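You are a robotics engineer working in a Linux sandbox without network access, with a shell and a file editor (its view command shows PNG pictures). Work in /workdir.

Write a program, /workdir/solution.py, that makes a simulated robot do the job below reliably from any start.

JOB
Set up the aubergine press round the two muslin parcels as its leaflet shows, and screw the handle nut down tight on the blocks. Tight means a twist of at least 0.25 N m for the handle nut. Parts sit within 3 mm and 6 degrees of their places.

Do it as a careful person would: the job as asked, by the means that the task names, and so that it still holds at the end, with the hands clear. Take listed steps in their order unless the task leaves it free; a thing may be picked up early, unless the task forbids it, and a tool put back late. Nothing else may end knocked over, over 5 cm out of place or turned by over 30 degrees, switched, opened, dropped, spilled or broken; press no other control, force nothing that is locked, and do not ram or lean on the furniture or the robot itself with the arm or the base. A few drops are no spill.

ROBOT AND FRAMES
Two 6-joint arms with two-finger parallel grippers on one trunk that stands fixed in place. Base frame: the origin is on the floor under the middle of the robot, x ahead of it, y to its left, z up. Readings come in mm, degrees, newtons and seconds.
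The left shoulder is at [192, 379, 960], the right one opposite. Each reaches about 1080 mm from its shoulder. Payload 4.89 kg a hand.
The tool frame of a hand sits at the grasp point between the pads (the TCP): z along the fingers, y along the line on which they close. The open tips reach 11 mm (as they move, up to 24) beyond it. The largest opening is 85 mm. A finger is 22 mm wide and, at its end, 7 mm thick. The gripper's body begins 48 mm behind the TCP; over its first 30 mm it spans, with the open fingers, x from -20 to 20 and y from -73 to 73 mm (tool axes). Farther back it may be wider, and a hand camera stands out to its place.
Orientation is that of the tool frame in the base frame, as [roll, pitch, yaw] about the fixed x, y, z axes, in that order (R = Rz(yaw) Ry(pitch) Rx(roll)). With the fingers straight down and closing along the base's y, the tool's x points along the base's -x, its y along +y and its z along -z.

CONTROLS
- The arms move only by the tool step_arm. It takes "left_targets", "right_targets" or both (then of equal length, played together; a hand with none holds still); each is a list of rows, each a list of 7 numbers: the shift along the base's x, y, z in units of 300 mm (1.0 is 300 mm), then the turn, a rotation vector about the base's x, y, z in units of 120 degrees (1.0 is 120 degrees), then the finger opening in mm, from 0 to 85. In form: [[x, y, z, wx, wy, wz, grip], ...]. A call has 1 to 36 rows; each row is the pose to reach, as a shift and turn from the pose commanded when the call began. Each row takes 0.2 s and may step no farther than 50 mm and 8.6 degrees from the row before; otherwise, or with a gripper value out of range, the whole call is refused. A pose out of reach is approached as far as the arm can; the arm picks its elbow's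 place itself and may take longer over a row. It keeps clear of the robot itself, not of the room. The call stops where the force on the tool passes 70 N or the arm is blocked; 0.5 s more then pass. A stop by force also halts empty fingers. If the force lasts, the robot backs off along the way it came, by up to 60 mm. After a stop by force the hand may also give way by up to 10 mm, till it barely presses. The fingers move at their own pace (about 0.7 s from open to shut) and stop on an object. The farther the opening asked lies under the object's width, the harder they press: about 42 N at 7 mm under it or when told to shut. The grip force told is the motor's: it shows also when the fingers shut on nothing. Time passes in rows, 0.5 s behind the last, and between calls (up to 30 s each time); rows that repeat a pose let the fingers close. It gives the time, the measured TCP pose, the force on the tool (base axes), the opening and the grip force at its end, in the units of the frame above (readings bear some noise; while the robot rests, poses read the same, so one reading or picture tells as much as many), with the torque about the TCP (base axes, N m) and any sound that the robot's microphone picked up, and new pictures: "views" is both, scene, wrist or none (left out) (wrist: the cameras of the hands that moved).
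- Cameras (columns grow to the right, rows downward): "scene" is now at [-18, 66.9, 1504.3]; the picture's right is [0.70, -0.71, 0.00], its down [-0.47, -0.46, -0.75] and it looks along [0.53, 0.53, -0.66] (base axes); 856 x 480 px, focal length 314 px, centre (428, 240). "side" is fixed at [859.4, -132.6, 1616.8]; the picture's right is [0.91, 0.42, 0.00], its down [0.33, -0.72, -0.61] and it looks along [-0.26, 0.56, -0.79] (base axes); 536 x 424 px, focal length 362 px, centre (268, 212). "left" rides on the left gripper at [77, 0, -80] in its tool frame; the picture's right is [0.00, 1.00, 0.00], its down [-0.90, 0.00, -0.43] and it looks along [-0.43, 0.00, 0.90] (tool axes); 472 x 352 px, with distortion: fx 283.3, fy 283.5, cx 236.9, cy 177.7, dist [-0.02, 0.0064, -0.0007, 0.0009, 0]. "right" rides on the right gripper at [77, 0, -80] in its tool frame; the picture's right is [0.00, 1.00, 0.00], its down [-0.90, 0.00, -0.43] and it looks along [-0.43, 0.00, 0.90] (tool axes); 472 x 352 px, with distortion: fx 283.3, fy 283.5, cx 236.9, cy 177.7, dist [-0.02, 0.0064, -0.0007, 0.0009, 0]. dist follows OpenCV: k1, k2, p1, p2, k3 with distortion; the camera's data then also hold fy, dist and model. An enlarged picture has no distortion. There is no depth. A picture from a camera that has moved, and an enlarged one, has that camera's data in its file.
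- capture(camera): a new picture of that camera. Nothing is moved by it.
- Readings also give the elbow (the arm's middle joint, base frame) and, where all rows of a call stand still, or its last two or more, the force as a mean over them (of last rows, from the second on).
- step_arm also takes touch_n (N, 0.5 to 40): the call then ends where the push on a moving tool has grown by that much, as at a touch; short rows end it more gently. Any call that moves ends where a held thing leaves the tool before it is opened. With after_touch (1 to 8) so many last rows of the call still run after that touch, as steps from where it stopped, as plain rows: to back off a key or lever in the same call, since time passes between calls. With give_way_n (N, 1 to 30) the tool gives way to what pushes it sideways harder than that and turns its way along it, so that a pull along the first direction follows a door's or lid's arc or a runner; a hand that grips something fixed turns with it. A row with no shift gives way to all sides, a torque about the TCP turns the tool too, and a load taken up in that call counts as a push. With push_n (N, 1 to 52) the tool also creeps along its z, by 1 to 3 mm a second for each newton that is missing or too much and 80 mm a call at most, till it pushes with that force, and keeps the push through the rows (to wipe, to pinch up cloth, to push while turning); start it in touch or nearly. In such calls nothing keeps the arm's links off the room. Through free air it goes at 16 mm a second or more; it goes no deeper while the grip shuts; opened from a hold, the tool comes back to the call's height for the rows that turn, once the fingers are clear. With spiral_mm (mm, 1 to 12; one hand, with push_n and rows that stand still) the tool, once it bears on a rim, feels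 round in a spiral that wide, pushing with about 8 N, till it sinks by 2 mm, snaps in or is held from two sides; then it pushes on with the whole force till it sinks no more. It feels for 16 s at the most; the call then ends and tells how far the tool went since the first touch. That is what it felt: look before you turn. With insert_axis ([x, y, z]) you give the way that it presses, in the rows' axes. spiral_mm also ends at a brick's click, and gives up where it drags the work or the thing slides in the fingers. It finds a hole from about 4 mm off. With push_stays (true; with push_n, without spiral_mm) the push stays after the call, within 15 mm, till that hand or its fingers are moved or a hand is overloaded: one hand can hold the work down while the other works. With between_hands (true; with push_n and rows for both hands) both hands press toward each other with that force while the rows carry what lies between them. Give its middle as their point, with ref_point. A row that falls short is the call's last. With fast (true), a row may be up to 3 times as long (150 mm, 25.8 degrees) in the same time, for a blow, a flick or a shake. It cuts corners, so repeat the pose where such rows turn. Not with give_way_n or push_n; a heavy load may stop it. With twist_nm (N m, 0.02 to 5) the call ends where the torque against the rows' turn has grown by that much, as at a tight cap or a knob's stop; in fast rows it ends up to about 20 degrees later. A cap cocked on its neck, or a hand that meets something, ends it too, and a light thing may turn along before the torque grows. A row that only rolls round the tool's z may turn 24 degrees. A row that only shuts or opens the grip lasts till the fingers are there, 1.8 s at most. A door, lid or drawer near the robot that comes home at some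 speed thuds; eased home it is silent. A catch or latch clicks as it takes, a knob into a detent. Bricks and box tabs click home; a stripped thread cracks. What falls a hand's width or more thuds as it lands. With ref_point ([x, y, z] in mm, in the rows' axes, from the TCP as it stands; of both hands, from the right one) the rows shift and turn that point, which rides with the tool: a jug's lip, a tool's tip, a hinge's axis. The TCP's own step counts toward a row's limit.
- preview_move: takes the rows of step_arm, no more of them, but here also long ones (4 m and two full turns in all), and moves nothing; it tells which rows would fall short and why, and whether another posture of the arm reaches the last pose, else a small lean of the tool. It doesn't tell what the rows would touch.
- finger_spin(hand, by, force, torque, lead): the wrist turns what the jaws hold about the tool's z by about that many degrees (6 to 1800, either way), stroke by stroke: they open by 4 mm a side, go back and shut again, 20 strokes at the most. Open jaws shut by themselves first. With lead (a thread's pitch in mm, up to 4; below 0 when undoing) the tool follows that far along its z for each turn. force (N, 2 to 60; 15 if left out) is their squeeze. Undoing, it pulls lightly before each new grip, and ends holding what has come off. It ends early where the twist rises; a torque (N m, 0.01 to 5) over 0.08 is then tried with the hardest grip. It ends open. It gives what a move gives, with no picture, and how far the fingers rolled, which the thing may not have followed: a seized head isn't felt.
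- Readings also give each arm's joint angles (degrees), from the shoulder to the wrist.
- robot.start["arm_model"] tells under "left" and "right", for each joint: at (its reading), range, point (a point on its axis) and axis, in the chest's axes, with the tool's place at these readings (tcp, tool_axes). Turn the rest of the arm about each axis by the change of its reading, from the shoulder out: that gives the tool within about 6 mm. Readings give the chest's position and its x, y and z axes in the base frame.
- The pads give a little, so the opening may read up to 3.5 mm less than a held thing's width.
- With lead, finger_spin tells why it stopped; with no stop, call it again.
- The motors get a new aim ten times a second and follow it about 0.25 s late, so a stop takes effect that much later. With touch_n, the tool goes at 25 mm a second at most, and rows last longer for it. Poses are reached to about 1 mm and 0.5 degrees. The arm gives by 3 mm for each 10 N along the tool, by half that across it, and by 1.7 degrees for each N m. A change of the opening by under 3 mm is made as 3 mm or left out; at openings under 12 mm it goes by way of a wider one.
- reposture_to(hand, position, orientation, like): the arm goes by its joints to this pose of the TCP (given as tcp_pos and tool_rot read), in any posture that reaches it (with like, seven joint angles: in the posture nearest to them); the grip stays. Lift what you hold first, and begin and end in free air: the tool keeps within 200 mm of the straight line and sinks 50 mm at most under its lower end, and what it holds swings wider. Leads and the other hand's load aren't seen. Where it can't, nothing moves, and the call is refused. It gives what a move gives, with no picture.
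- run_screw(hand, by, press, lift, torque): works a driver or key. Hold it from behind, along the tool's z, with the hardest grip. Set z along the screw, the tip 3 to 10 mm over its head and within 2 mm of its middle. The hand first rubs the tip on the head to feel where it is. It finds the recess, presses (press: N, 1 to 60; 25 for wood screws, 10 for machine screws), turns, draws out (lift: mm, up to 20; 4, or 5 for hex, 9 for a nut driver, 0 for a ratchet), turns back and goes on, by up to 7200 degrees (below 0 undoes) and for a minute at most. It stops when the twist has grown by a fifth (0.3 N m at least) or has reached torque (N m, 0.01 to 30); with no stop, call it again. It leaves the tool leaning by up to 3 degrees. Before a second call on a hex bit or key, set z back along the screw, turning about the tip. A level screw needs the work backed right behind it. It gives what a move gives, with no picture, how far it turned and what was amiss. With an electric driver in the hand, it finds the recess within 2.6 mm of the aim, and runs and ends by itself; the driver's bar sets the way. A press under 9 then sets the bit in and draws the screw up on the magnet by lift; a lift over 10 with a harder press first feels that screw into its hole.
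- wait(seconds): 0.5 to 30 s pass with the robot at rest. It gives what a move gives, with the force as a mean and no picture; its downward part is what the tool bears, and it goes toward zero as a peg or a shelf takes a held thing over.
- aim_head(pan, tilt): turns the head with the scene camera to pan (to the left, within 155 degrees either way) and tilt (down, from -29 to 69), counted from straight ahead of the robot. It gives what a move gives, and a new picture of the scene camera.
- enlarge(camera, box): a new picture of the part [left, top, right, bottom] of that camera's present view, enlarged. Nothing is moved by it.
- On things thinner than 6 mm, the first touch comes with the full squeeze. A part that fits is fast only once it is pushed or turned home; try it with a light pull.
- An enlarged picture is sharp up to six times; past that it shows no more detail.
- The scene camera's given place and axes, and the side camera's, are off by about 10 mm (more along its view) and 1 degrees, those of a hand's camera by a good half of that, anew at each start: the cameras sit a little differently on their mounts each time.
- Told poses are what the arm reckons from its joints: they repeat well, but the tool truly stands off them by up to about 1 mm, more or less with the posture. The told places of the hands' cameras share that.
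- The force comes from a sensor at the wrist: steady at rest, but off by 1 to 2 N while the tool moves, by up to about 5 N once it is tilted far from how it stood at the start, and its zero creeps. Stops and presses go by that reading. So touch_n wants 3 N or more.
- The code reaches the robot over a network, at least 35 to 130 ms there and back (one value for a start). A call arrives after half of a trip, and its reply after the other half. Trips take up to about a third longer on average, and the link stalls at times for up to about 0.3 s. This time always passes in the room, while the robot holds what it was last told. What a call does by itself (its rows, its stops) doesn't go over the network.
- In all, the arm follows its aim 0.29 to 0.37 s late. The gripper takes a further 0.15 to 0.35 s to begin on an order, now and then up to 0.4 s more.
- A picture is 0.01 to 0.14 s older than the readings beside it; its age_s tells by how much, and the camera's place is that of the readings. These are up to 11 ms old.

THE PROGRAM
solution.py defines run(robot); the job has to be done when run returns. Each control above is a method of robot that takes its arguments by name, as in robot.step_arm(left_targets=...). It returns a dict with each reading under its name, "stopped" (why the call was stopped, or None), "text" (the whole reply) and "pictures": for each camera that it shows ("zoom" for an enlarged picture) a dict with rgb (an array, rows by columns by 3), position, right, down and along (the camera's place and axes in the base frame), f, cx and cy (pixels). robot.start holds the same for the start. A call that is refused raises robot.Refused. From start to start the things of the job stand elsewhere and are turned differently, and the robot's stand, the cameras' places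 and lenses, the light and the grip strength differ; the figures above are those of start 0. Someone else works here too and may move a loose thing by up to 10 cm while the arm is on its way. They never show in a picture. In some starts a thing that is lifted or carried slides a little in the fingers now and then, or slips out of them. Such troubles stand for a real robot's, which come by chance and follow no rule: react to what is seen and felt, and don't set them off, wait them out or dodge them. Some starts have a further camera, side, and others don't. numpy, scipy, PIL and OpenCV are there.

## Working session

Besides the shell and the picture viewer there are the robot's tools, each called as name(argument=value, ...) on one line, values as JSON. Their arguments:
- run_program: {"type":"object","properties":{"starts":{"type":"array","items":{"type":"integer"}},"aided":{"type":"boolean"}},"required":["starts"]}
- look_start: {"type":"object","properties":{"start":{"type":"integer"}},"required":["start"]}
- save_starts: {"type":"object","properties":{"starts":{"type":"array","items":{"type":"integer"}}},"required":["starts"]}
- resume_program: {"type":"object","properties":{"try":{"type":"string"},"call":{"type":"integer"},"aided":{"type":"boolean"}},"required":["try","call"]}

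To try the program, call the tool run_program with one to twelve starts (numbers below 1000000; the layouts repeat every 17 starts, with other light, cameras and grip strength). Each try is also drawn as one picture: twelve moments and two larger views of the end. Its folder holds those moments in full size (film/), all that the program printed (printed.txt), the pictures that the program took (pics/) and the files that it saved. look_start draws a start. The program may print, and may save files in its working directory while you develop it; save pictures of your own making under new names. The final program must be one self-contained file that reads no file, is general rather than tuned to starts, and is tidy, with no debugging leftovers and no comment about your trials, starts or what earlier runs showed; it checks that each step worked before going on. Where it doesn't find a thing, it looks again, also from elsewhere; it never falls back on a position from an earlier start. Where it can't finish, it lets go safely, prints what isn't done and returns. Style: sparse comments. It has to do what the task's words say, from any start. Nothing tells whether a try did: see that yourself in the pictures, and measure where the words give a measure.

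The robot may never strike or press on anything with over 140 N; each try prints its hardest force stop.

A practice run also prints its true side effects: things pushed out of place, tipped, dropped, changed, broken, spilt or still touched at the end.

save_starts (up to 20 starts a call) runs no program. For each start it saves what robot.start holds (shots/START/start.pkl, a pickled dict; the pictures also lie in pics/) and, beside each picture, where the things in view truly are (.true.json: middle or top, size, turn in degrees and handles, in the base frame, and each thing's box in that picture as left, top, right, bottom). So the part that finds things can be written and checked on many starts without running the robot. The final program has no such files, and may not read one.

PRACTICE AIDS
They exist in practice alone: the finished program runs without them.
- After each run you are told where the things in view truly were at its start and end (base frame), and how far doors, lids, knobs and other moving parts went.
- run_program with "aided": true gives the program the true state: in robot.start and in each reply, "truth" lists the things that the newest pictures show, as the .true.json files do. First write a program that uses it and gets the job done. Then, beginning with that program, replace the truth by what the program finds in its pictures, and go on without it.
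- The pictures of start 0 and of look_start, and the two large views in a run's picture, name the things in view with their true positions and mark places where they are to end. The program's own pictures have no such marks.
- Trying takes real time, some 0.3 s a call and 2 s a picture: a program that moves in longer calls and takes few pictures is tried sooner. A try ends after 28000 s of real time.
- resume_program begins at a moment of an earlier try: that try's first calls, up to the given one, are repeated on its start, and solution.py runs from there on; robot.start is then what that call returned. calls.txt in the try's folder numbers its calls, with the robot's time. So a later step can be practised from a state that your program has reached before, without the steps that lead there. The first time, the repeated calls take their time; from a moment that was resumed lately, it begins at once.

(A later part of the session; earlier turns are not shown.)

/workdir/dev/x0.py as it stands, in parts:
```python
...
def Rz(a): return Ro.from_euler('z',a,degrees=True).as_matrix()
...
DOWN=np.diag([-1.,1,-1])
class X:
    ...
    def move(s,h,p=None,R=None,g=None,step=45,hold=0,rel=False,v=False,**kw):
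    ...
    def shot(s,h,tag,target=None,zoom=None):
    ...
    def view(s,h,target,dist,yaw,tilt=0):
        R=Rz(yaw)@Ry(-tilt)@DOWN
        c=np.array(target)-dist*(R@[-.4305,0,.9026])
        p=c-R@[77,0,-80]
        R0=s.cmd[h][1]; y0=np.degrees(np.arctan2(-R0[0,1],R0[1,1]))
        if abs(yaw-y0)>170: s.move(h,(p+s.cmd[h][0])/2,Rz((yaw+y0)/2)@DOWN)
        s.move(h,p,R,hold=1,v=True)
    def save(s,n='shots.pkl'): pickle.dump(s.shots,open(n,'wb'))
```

run_program(starts=[16], aided=true)

```text
start 16: the program ran to its end; ended at 69 s after 45 calls; force stops 0; side effects: none; picture: runs/004_start16/film.png
truly, at the start (base frame, mm): red press pan middle [737.0, -79.0, 813.0], turned -91.0 degrees; basket stave middle [872.0, 250.0, 795.0], turned 95.0 degrees; basket stave middle [779.0, 78.0, 795.0], turned -23.0 degrees; basket stave middle [739.0, 284.0, 795.0], turned 116.0 degrees; basket stave middle [681.0, 77.0, 795.0], turned 147.0 degrees; basket stave middle [984.0, 253.0, 790.0], turned -90.0 degrees; basket stave middle [863.0, 180.0, 795.0], turned -37.0 degrees; basket stave middle [796.0, 282.0, 795.0], turned -138.0 degrees; basket stave middle [864.0, 106.0, 795.0], turned 95.0 degrees; steel hoop middle [699.0, 177.0, 754.0], turned -1.0 degrees; muslin parcel middle [895.0, -286.0, 771.0], turned -91.0 degrees; half board middle [826.0, -285.0, 758.0], turned -91.0 degrees; pressing block middle [725.0, -250.0, 757.0], turned -91.0 degrees; muslin parcel middle [894.0, -402.0, 771.0], turned -91.0 degrees; half board middle [825.0, -401.0, 758.0], turned -91.0 degrees; pressing block middle [724.0, -302.0, 757.0], turned -91.0 degrees
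truly, at the end (base frame, mm): red press pan middle [737.0, -79.0, 813.0], turned -91.0 degrees; basket stave middle [872.0, 250.0, 795.0], turned 95.0 degrees; basket stave middle [779.0, 78.0, 795.0], turned -23.0 degrees; basket stave middle [739.0, 284.0, 795.0], turned 116.0 degrees; basket stave middle [681.0, 77.0, 795.0], turned 147.0 degrees; basket stave middle [984.0, 253.0, 790.0], turned -90.0 degrees; basket stave middle [863.0, 180.0, 795.0], turned -37.0 degrees; basket stave middle [796.0, 282.0, 795.0], turned -138.0 degrees; basket stave middle [864.0, 106.0, 795.0], turned 95.0 degrees; steel hoop middle [699.0, 177.0, 754.0], turned -1.0 degrees; muslin parcel middle [895.0, -286.0, 771.0], turned -91.0 degrees; half board middle [826.0, -285.0, 758.0], turned -91.0 degrees; pressing block middle [725.0, -250.0, 757.0], turned -91.0 degrees; muslin parcel middle [894.0, -402.0, 771.0], turned -91.0 degrees; half board middle [825.0, -401.0, 758.0], turned -91.0 degrees; pressing block middle [724.0, -302.0, 757.0], turned -91.0 degrees
0.0 t 24.4 None
time: 24.4
left_tcp_pos: [449.9, 350.0, 1100.2]
left_tool_rot: [179.9, 0.0, 180.0]
left_force: [0.3, 0.2, 0.3]
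left_torque: [-0.03, 0.04, 0.0]
left_gripper_width: 85.2
left_gripper_force: 0.0
left_joint angles: [-9.5, -16.2, 0.0, 110.0, 93.8, 90.1, -9.5]
left_elbow: [-56.0, 393.1, 1368.0]
right_tcp_pos: [663.0, -152.8, 901.5]
right_tool_rot: [-180.0, 25.0, -135.1]
right_force: [0.3, -0.3, 1.6]
right_torque: [0.02, 0.13, 0.04]
right_gripper_width: 85.2
right_gripper_force: 0.0
right_joint angles: [6.5, 23.0, 0.0, 109.5, 152.6, 74.8, -35.7]
right_elbow: [224.1, -393.9, 1351.0]
right joints allow a turn about the tool's z of: [210.0, -140.0]
chest position: [-0.1, -0.2, 960.0]
chest axes: [[1.0, -0.0001, -0.0001], [0.0001, 1.0, 0.0], [0.0001, 0.0, 1.0]]
head pan, tilt: [-5.1, 44.3]
move right [ 876.29 -286.    888.57] err [-0.09  1.   -0.07] [ 0.  -0.1  0.1] F [-0.4, 0.1, 0.8] T [-0.01, -0.05, 0.01] w 85.2 0.0 t 28.8 None
move right [ 894.   -303.71  888.57] err [-0.3   0.31 -0.27] [0.2 0.2 0. ] F [0.1, 0.3, 0.8] T [-0.05, 0.03, -0.01] w 85.2 0.1 t 32.1 None
move right [ 874.98 -253.06  883.7 ] err [0.32 0.06 0.  ] [-0.04 -0.14  0.02] F [-0.3, 0.0, -0.6] T [-0.02, -0.06, 0.03] w 85.2 0.1 t 36.9 None
move right [ 807.29 -285.    878.57] err [0.01 0.2  0.43] [ 0.3 -0.1  0. ] F [0.4, 0.1, 0.5] T [0.0, 0.07, 0.0] w 85.2 0.0 t 39.6 None
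move right [ 825.   -302.71  878.57] err [ 0.2   0.81 -0.37] [-0.   0.1  0.1] F [0.4, 0.1, 0.4] T [-0.02, 0.06, 0.01] w 85.2 0.1 t 42.9 None
move right [ 805.98 -252.06  873.7 ] err [0.12 0.56 0.2 ] [-0.  0. -0.] F [-0.8, -0.4, 0.2] T [0.05, -0.11, 0.04] w 85.2 0.0 t 47.7 None
move right [ 706.29 -275.    878.57] err [ 0.11  0.2  -0.07] [ 0.2 -0.2  0. ] F [0.6, 0.6, 0.2] T [-0.09, 0.1, -0.01] w 85.2 0.1 t 50.4 None
move right [ 724.   -292.71  878.57] err [ 0.1   0.31 -0.17] [-0.   0.1  0.2] F [0.0, 0.0, 0.5] T [-0.01, 0.01, -0.01] w 85.2 0.0 t 53.7 None
move right [ 704.98 -242.06  873.7 ] err [ 0.42  0.46 -0.1 ] [-0.17 -0.1  -0.2 ] F [-0.4, 0.0, -0.4] T [0.0, -0.08, 0.04] w 85.2 0.1 t 58.5 None
move right [ 697.29 -410.    888.57] err [-0.29  0.4  -0.07] [ 0.1 -0.3 -0.2] F [0.1, 0.4, 0.3] T [-0.06, 0.03, 0.01] w 85.2 0.1 t 61.1 None
move right [ 715.   -427.71  888.57] err [ 0.    0.31 -0.37] [-0.   0.1  0.1] F [0.0, 0.4, 0.4] T [-0.08, 0.01, 0.0] w 85.2 0.1 t 64.4 None
move right [ 695.98 -377.06  883.7 ] err [ 0.12  0.66 -0.2 ] [-0.09 -0.05 -0.  ] F [-0.6, -0.3, -0.4] T [0.05, -0.1, 0.05] w 85.2 0.0 t 69.2 None
```

```bash
cd /workdir; ls runs/004_start16; head -8 runs/004_start16/printed.txt | cut -c1-250; cat > dev/mont.py <<'E'
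import numpy as np, cv2
from PIL import Image
def mont(ims,cols,out='/workdir/m0.png',scale=1):
    ims=[np.asarray(i) for i in ims]
    ims=[np.dstack([i]*3) if i.ndim==2 else i for i in ims]
    h=max(i.shape[0] for i in ims);w=max(i.shape[1] for i in ims)
    rows=-(-len(ims)//cols);W=np.zeros((rows*h,cols*w,3),np.uint8)
    for k,i in enumerate(ims): W[k//cols*h:k//cols*h+i.shape[0],k%cols*w:k%cols*w+i.shape[1]]=i[...,:3]
    if scale!=1: W=cv2.resize(W,None,fx=scale,fy=scale,interpolation=cv2.INTER_AREA if scale<1 else cv2.INTER_CUBIC)
    Image.fromarray(W).save(out)
E
python3 - <<'E'
import pickle,sys
sys.path.insert(0,'dev')
from mont import *
S=pickle.load(open('runs/004_start16/shots.pkl','rb'))
mont([s['pic']['rgb'] for s in S[:12]],4,'m0.png')
mont([s['pic']['rgb'] for s in S[12:]],3,'m1.png')
for s in S[:3]: print({k:v for k,v in s['pic'].items() if k!='rgb'},s['pose'])
E
```

```text
calls.txt
film
film.png
pics
printed.txt
shots.pkl
solution.py
/workdir/runs/004_start16 ['.link', 'solution.py', 'printed.txt', 'pics'] True
move right [697.76 -79.   933.7 ] err [-0.06  0.   -0.6 ] [-0.   0.1  0. ] F [0.1, 0.0, 1.1] T [0.0, 0.02, 0.0] w 85.2 0.1 t 3.4 None
move right [ 737.   -118.24  933.7 ] err [ 0.1   0.04 -0.  ] [ 0.1  0.2 -0.1] F [-0.2, 0.3, 0.8] T [-0.05, -0.02, 0.01] w 85.2 0.0 t 6.8 None
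move right [773.87 -92.42 933.7 ] err [-0.27 -0.18  0.1 ] [-0.19  0.07  0.  ] F [-0.2, -0.3, 0.5] T [0.04, -0.03, 0.0] w 85.2 0.1 t 9.8 None
move right [737.   -39.77 933.7 ] err [ 0.1   0.47 -0.4 ] [-0.1  0.2 -0. ] F [0.0, -0.5, 0.6] T [0.06, 0.0, 0.01] w 85.2 0.2 t 18.0 None
move right [756.12 -79.   937.25] err [-0.12  0.3   0.25] [-0.19 -0.1   0.17] F [1.0, 0.6, 1.5] T [-0.11, 0.09, 0.02] w 85.2 0.0 t 21.6 None
move right [ 662.94 -153.06  901.78] err [ 0.06  0.26 -0.28] [-0.  -0.  -0.1] F [0.3, -0.3, 1.6] T [0.02, 0.13, 0.04] w 85.2 0.0 t 24.4 None
time: 24.4
{'position': array([ 621.4,  -78.6, 1013.4]), 'right': array([-6.e-04,  1.e+00, -8.e-04]), 'down': array([9.022e-01, 8.000e-04, 4.313e-01]), 'along': array([ 4.313e-01, -5.000e-04, -9.022e-01]), 'f': 283.3, 'cx': 236.9, 'cy': 177.7, 'fy': 283.5, 'dist': array([-0.02  ,  0.0064, -0.0007,  0.0009,  0.    ]), 'model': 'radial', 'age_s': 0.034} (array([697.7, -79. , 933.1]), array([[-9.99998477e-01, -1.22678421e-16, -1.74532837e-03],
       [-1.22464493e-16,  1.00000000e+00, -1.22678421e-16],
       [ 1.74532837e-03, -1.22464493e-16, -9.99998477e-01]]))
{'position': array([ 621.4,  -78.7, 1013.3]), 'right': array([-5.e-04,  1.e+00, -6.e-04]), 'down': array([9.022e-01, 7.000e-04, 4.314e-01]), 'along': array([ 4.314e-01, -3.000e-04, -9.022e-01]), 'f': 505.2, 'cx': 237.9, 'cy': 177.0, 'age_s': 0.041} (array([697.7, -79. , 933.1]), array([[-9.99998477e-01, -1.22678421e-16, -1.74532837e-03],
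       [-1.22464493e-16,  1.00000000e+00, -1.22678421e-16],
       [ 1.74532837e-03, -1.22464493e-16, -9.99998477e-01]]))
{'position': array([ 737.5, -194.9, 1013.7]), 'right': array([-1.0e+00,  7.0e-04,  1.3e-03]), 'down': array([0.0013, 0.9021, 0.4315]), 'along': array([-9.000e-04,  4.315e-01, -9.021e-01]), 'f': 283.3, 'cx': 236.9, 'cy': 177.7, 'fy': 283.5, 'dist': array([-0.02  ,  0.0064, -0.0007,  0.0009,  0.    ]), 'model': 'radial', 'age_s': 0.05} (array([ 737.1, -118.2,  933.7]), array([[-0.00174533, -0.9999924 , -0.0034876 ],
       [-0.99999695,  0.00173923,  0.00175141],
       [-0.00174533,  0.00349065, -0.99999238]]))
```

View /workdir/m0.png

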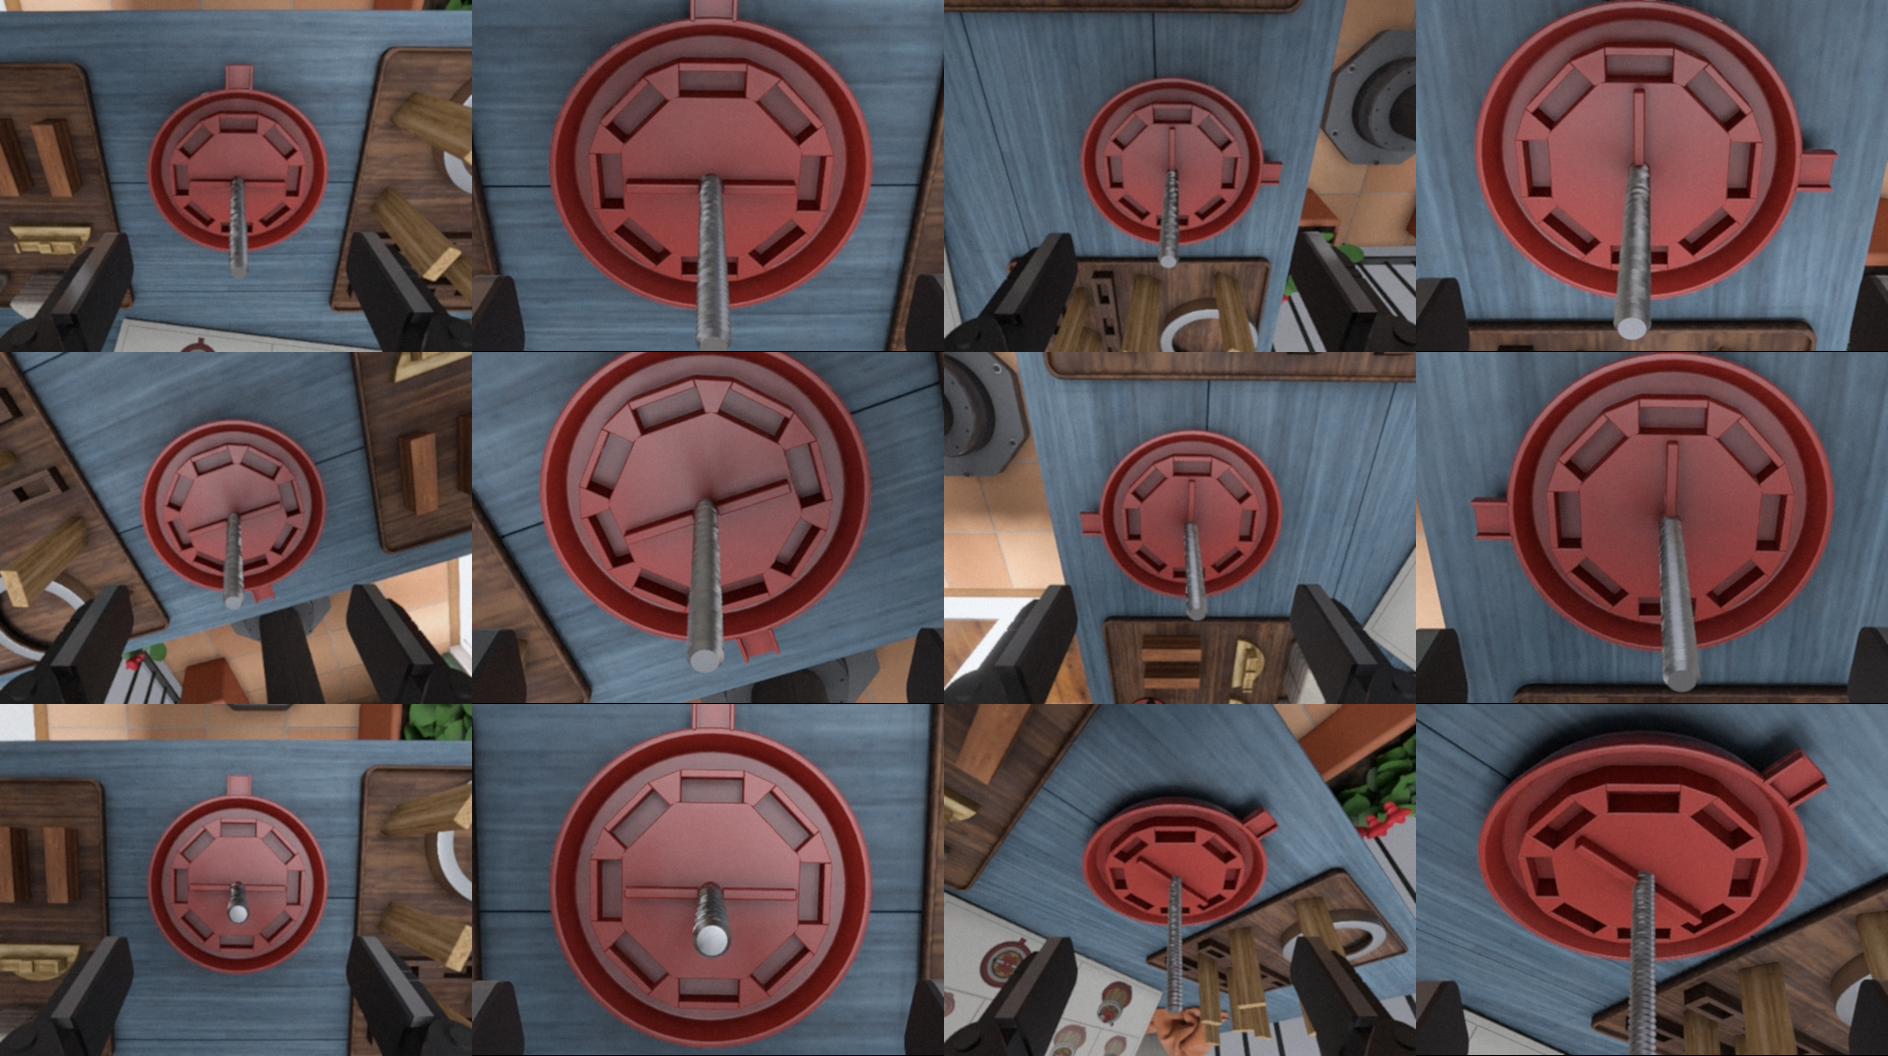

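View /workdir/m1.png

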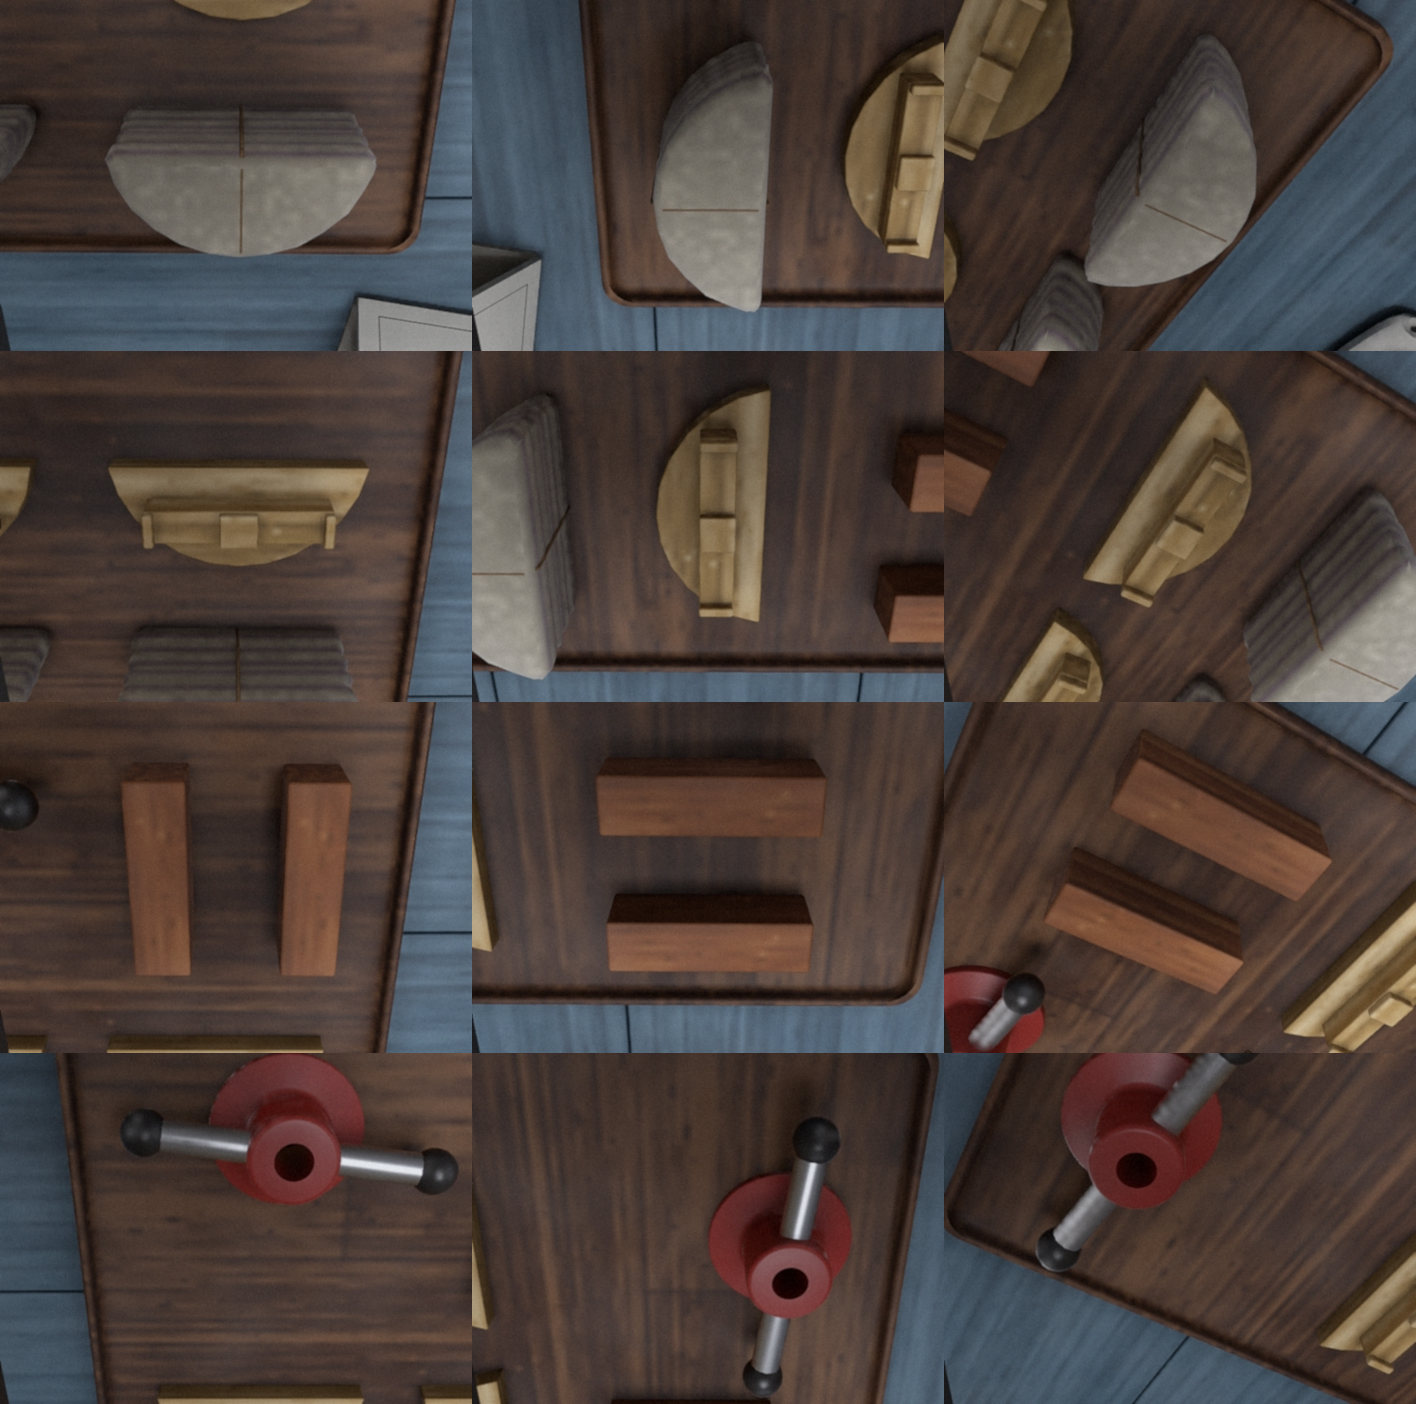

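```bash
cd /workdir; cat dev/x0.py > solution.py; cat >> solution.py <<'E'
def run(robot):
    x=X(robot); h='right'
    P=np.array([737,-79,770.])
    x.move('left',[450,350,1100])
    try:
      for yaw,tilt in((0,0),(90,0),(160,0),(-90,0),(0,-25),(45,25)):
        x.view(h,P,270,yaw,tilt)
        x.shot(h,'pan',P,1.8)
        if tilt: 
            x.shot(h,'panz',P+[0,50,-10],5);x.shot(h,'panz',P+[-60,0,-10],5);x.shot(h,'panz',P+[0,0,110],5)
      x.view(h,P+[0,0,40],270,20,45); x.shot(h,'pan',P+[0,0,40],1.6); x.shot(h,'panz',P+[0,0,110],6)
      x.move(h,[600,-300,1000],DOWN)
      for name,T in (('parcel',[895,-286,770]),('board',[826,-285,760]),('nut',[700,-415,770])):
        for yaw,tilt in ((0,35),(0,-25),(60,25)):
            x.view(h,T,240,yaw,tilt)
            x.shot(h,name,T,2.6)
            x.move(h,[0,0,40],rel=True)
      x.move(h,[550,-300,1050],DOWN)
      h='left'
      T=[699,177,755]
      for yaw,tilt in((0,0),(0,-25),(80,-10),(-80,-10),(-150,-10),(0,45)):
        x.view(h,T,300,yaw,tilt)
        x.shot(h,'hoop',T,2.3)
        if tilt==45: x.shot(h,'hoopz',[750,177,755],6)
      x.move(h,[550,300,1050],DOWN)
      x.move('right',[550,-150,1000],Rz(180-10)@DOWN)
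      x.move('right',[550,-100,1000],Rz(90)@DOWN)
      x.move('left',[550,250,1050],Rz(-90)@DOWN)
      x.view('left',[550,-100,1040],420,-90,64.5)
      x.move('right',None,Rz(0)@DOWN)
      x.shot('left','grip',[550,-100,1040],2)
      x.move('right',None,Rz(-90)@DOWN)
      for g in (85,60,36,20,12,0):
        x.move('right',g=g,hold=3,v=True)
        x.shot('left','grip',[550,-100,1030],2.6)
        x.shot('right','self')
    finally: x.save()
E
```

```text
(no output)
```

run_program(starts=[16])

```text
start 16: the program ran to its end; ended at 122 s after 91 calls; force stops 0; side effects: none; picture: runs/005_start16/film.png
truly, at the start (base frame, mm): red press pan middle [737.0, -79.0, 813.0], turned -91.0 degrees; basket stave middle [872.0, 250.0, 795.0], turned 95.0 degrees; basket stave middle [779.0, 78.0, 795.0], turned -23.0 degrees; basket stave middle [739.0, 284.0, 795.0], turned 116.0 degrees; basket stave middle [681.0, 77.0, 795.0], turned 147.0 degrees; basket stave middle [984.0, 253.0, 790.0], turned -90.0 degrees; basket stave middle [863.0, 180.0, 795.0], turned -37.0 degrees; basket stave middle [796.0, 282.0, 795.0], turned -138.0 degrees; basket stave middle [864.0, 106.0, 795.0], turned 95.0 degrees; steel hoop middle [699.0, 177.0, 754.0], turned -1.0 degrees; muslin parcel middle [895.0, -286.0, 771.0], turned -91.0 degrees; half board middle [826.0, -285.0, 758.0], turned -91.0 degrees; pressing block middle [725.0, -250.0, 757.0], turned -91.0 degrees; muslin parcel middle [894.0, -402.0, 771.0], turned -91.0 degrees; half board middle [825.0, -401.0, 758.0], turned -91.0 degrees; pressing block middle [724.0, -302.0, 757.0], turned -91.0 degrees
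truly, at the end (base frame, mm): red press pan middle [737.0, -79.0, 813.0], turned -91.0 degrees; basket stave middle [872.0, 250.0, 795.0], turned 95.0 degrees; basket stave middle [779.0, 78.0, 795.0], turned -23.0 degrees; basket stave middle [739.0, 284.0, 795.0], turned 116.0 degrees; basket stave middle [681.0, 77.0, 795.0], turned 147.0 degrees; basket stave middle [984.0, 253.0, 790.0], turned -90.0 degrees; basket stave middle [863.0, 180.0, 795.0], turned -37.0 degrees; basket stave middle [796.0, 282.0, 795.0], turned -138.0 degrees; basket stave middle [864.0, 106.0, 795.0], turned 95.0 degrees; steel hoop middle [699.0, 177.0, 754.0], turned -1.0 degrees; muslin parcel middle [895.0, -286.0, 771.0], turned -91.0 degrees; half board middle [826.0, -285.0, 758.0], turned -91.0 degrees; pressing block middle [725.0, -250.0, 757.0], turned -91.0 degrees; muslin parcel middle [894.0, -402.0, 771.0], turned -91.0 degrees; half board middle [825.0, -401.0, 758.0], turned -91.0 degrees; pressing block middle [724.0, -302.0, 757.0], turned -91.0 degrees
2 -13.8   -0.2 ] F [-0.4, -0.2, -0.2] T [0.03, -0.07, 0.03] w 85.2 0.2 t 65.9 None
move left [646.85 177.   945.78] err [-0.05 -0.2   0.02] [ 0.1 -0.  -0. ] F [-0.3, -0.3, 0.0] T [0.03, -0.05, 0.0] w 85.2 0.0 t 68.4 None
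move left [732.36 177.   949.94] err [-0.06  0.   -0.14] [ 0.09 -0.   -0.04] F [-0.9, -0.7, 0.8] T [0.1, -0.15, -0.07] w 85.2 0.1 t 70.3 None
move left [695.83 159.05 951.94] err [-0.13  0.45  0.26] [ 0.13  0.18 -0.03] F [-0.5, -0.9, -0.1] T [0.13, -0.08, 0.01] w 85.2 0.1 t 73.3 None
move left [695.83 194.95 951.94] err [-0.03  0.05  0.16] [ 0.3   0.05 -0.  ] F [-0.3, 0.7, 0.1] T [-0.1, -0.05, 0.0] w 85.2 0.0 t 78.4 None
move left [714.79 186.11 951.94] err [ 0.21 -0.41  0.16] [ 0.17  0.1  -0.07] F [-0.3, 0.7, -0.5] T [-0.1, -0.07, 0.0] w 85.2 0.1 t 81.2 None
move left [527.22 177.   853.03] err [-0.22  0.1   0.77] [-0.14 -0.1   0.26] F [-0.2, 0.9, -1.0] T [-0.13, -0.13, -0.02] w 85.2 0.0 t 86.1 None
move right [ 550. -150. 1000.] err [-32.   -0.3 -19.2] [ 2.22 13.72  0.02] F [0.7, 0.3, 1.3] T [-0.05, 0.08, 0.0] w 85.2 0.1 t 94.0 None
move right [ 550. -100. 1000.] err [-32.    0.1 -18.6] [13.9   0.09 -0.09] F [0.9, 0.0, 1.2] T [-0.03, 0.11, 0.01] w 85.2 0.1 t 96.7 None
move left [ 550.    214.65 1075.07] err [0.4  0.35 0.93] [-0.    0.17  0.04] F [-1.1, -3.5, -1.4] T [0.02, -0.06, 0.16] w 85.2 0.0 t 103.0 None
move right [ 550. -100. 1000.] err [-31.9  -0.1 -19. ] [ -0.21 -13.7   -0.12] F [-0.1, 0.0, 0.1] T [0.01, -0.02, 0.02] w 85.2 0.1 t 105.9 None
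move right [ 550. -100. 1000.] err [-32.2  -0.1 -18.4] [-13.6   -0.06  -0.29] F [-0.7, 0.0, -0.5] T [-0.02, -0.1, 0.05] w 85.2 0.0 t 109.0 None
move right [ 550. -100. 1000.] err [-32.2  -0.1 -18.6] [-13.6   -0.09  -0.09] F [-0.1, 0.2, 0.0] T [-0.02, -0.02, 0.03] w 85.2 0.1 t 110.5 None
move right [ 550. -100. 1000.] err [-32.2  -0.2 -18.6] [-13.6   -0.09  -0.09] F [-0.5, 0.0, -0.2] T [-0.02, -0.08, 0.04] w 60.4 0.0 t 112.8 None
move right [ 550. -100. 1000.] err [-32.2  -0.1 -18.6] [-13.6   -0.09  -0.09] F [-0.7, 0.0, -0.1] T [0.0, -0.11, 0.05] w 36.0 0.0 t 115.2 None
move right [ 550. -100. 1000.] err [-32.2  -0.1 -18.6] [-13.6   -0.09  -0.09] F [-0.5, 0.0, -0.2] T [0.0, -0.09, 0.04] w 20.0 0.1 t 117.4 None
move right [ 550. -100. 1000.] err [-32.2  -0.1 -18.6] [-13.6   -0.09  -0.09] F [-0.5, 0.0, -0.1] T [0.0, -0.08, 0.04] w 12.0 0.0 t 119.6 None
move right [ 550. -100. 1000.] err [-32.2  -0.1 -18.6] [-13.6   -0.09  -0.09] F [-0.3, -0.2, -0.3] T [0.03, -0.06, 0.03] w 0.0 29.6 t 121.8 None
```

```bash
cd /workdir; grep -n -B1 -A1 -- '-13.8' runs/005_start16/printed.txt | head -8|cut -c1-200; python3 - <<'E'
import pickle,sys
sys.path.insert(0,'dev')
from mont import *
S=pickle.load(open('runs/005_start16/shots.pkl','rb'))
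print([(i,s['tag']) for i,s in enumerate(S)])
mont([S[i]['pic']['rgb'] for i in (5,6,9,10,11,12,13,14,16,17,19,20,22,28,29,30)],4,'m0.png')
mont([s['pic']['rgb'] for s in S[31:]],4,'m1.png',0.8)
E
```

```text
13-move right [ 726.08 -285.    856.82] err [-32.08   0.   -18.92] [ -0.06 -13.9    0.03] F [-2.3, 0.3, -1.5] T [0.04, -0.42, 0.04] w 85.2 0.1 t 43.4 None
14:move right [ 726.08 -285.    896.82] err [-32.58  -0.3  -18.92] [ -0.13 -13.8    0.07] F [-2.2, 0.3, -1.2] T [0.04, -0.36, 0.05] w 85.2 0.0 t 44.5 None
15-move right [ 859.89 -285.    894.95] err [-31.69   0.1  -19.65] [  0.1  -13.6   -0.03] F [0.3, 0.0, 1.2] T [-0.01, 0.02, 0.01] w 85.2 0.1 t 47.0 None
16:move right [ 859.89 -285.    934.95] err [-31.59  -0.1  -19.35] [  0.1  -13.8   -0.03] F [0.5, 0.3, 0.7] T [-0.06, 0.08, -0.01] w 85.2 0.0 t 48.0 None
17-move right [ 785.2  -355.66  872.7 ] err [-31.4   -0.54 -18.8 ] [12.06 -6.92 -0.34] F [0.6, 0.6, 3.2] T [-0.26, 0.23, 0.03] w 85.2 0.1 t 51.1 None
--
24-move right [ 659.2  -485.66  922.7 ] err [-31.7   -0.94 -18.6 ] [12.07 -6.89 -0.05] F [-0.1, 0.2, 2.9] T [-0.18, 0.13, -0.02] w 85.2 0.0 t 63.6 None
25:move right [ 550. -300. 1050.] err [-32.2  -0.7 -18.9] [ -0.02 -13.8   -0.2 ] F [-0.4, -0.2, -0.2] T [0.03, -0.07, 0.03] w 85.2 0.2 t 65.9 None
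[(0, 'pan'), (1, 'pan'), (2, 'pan'), (3, 'pan'), (4, 'pan'), (5, 'panz'), (6, 'panz'), (7, 'panz'), (8, 'pan'), (9, 'panz'), (10, 'panz'), (11, 'panz'), (12, 'pan'), (13, 'panz'), (14, 'parcel'), (15, 'parcel'), (16, 'parcel'), (17, 'board'), (18, 'board'), (19, 'board'), (20, 'nut'), (21, 'nut'), (22, 'nut'), (23, 'hoop'), (24, 'hoop'), (25, 'hoop'), (26, 'hoop'), (27, 'hoop'), (28, 'hoop'), (29, 'hoopz'), (30, 'grip'), (31, 'grip'), (32, 'self'), (33, 'grip'), (34, 'self'), (35, 'grip'), (36, 'self'), (37, 'grip'), (38, 'self'), (39, 'grip'), (40, 'self'), (41, 'grip'), (42, 'self')]
```

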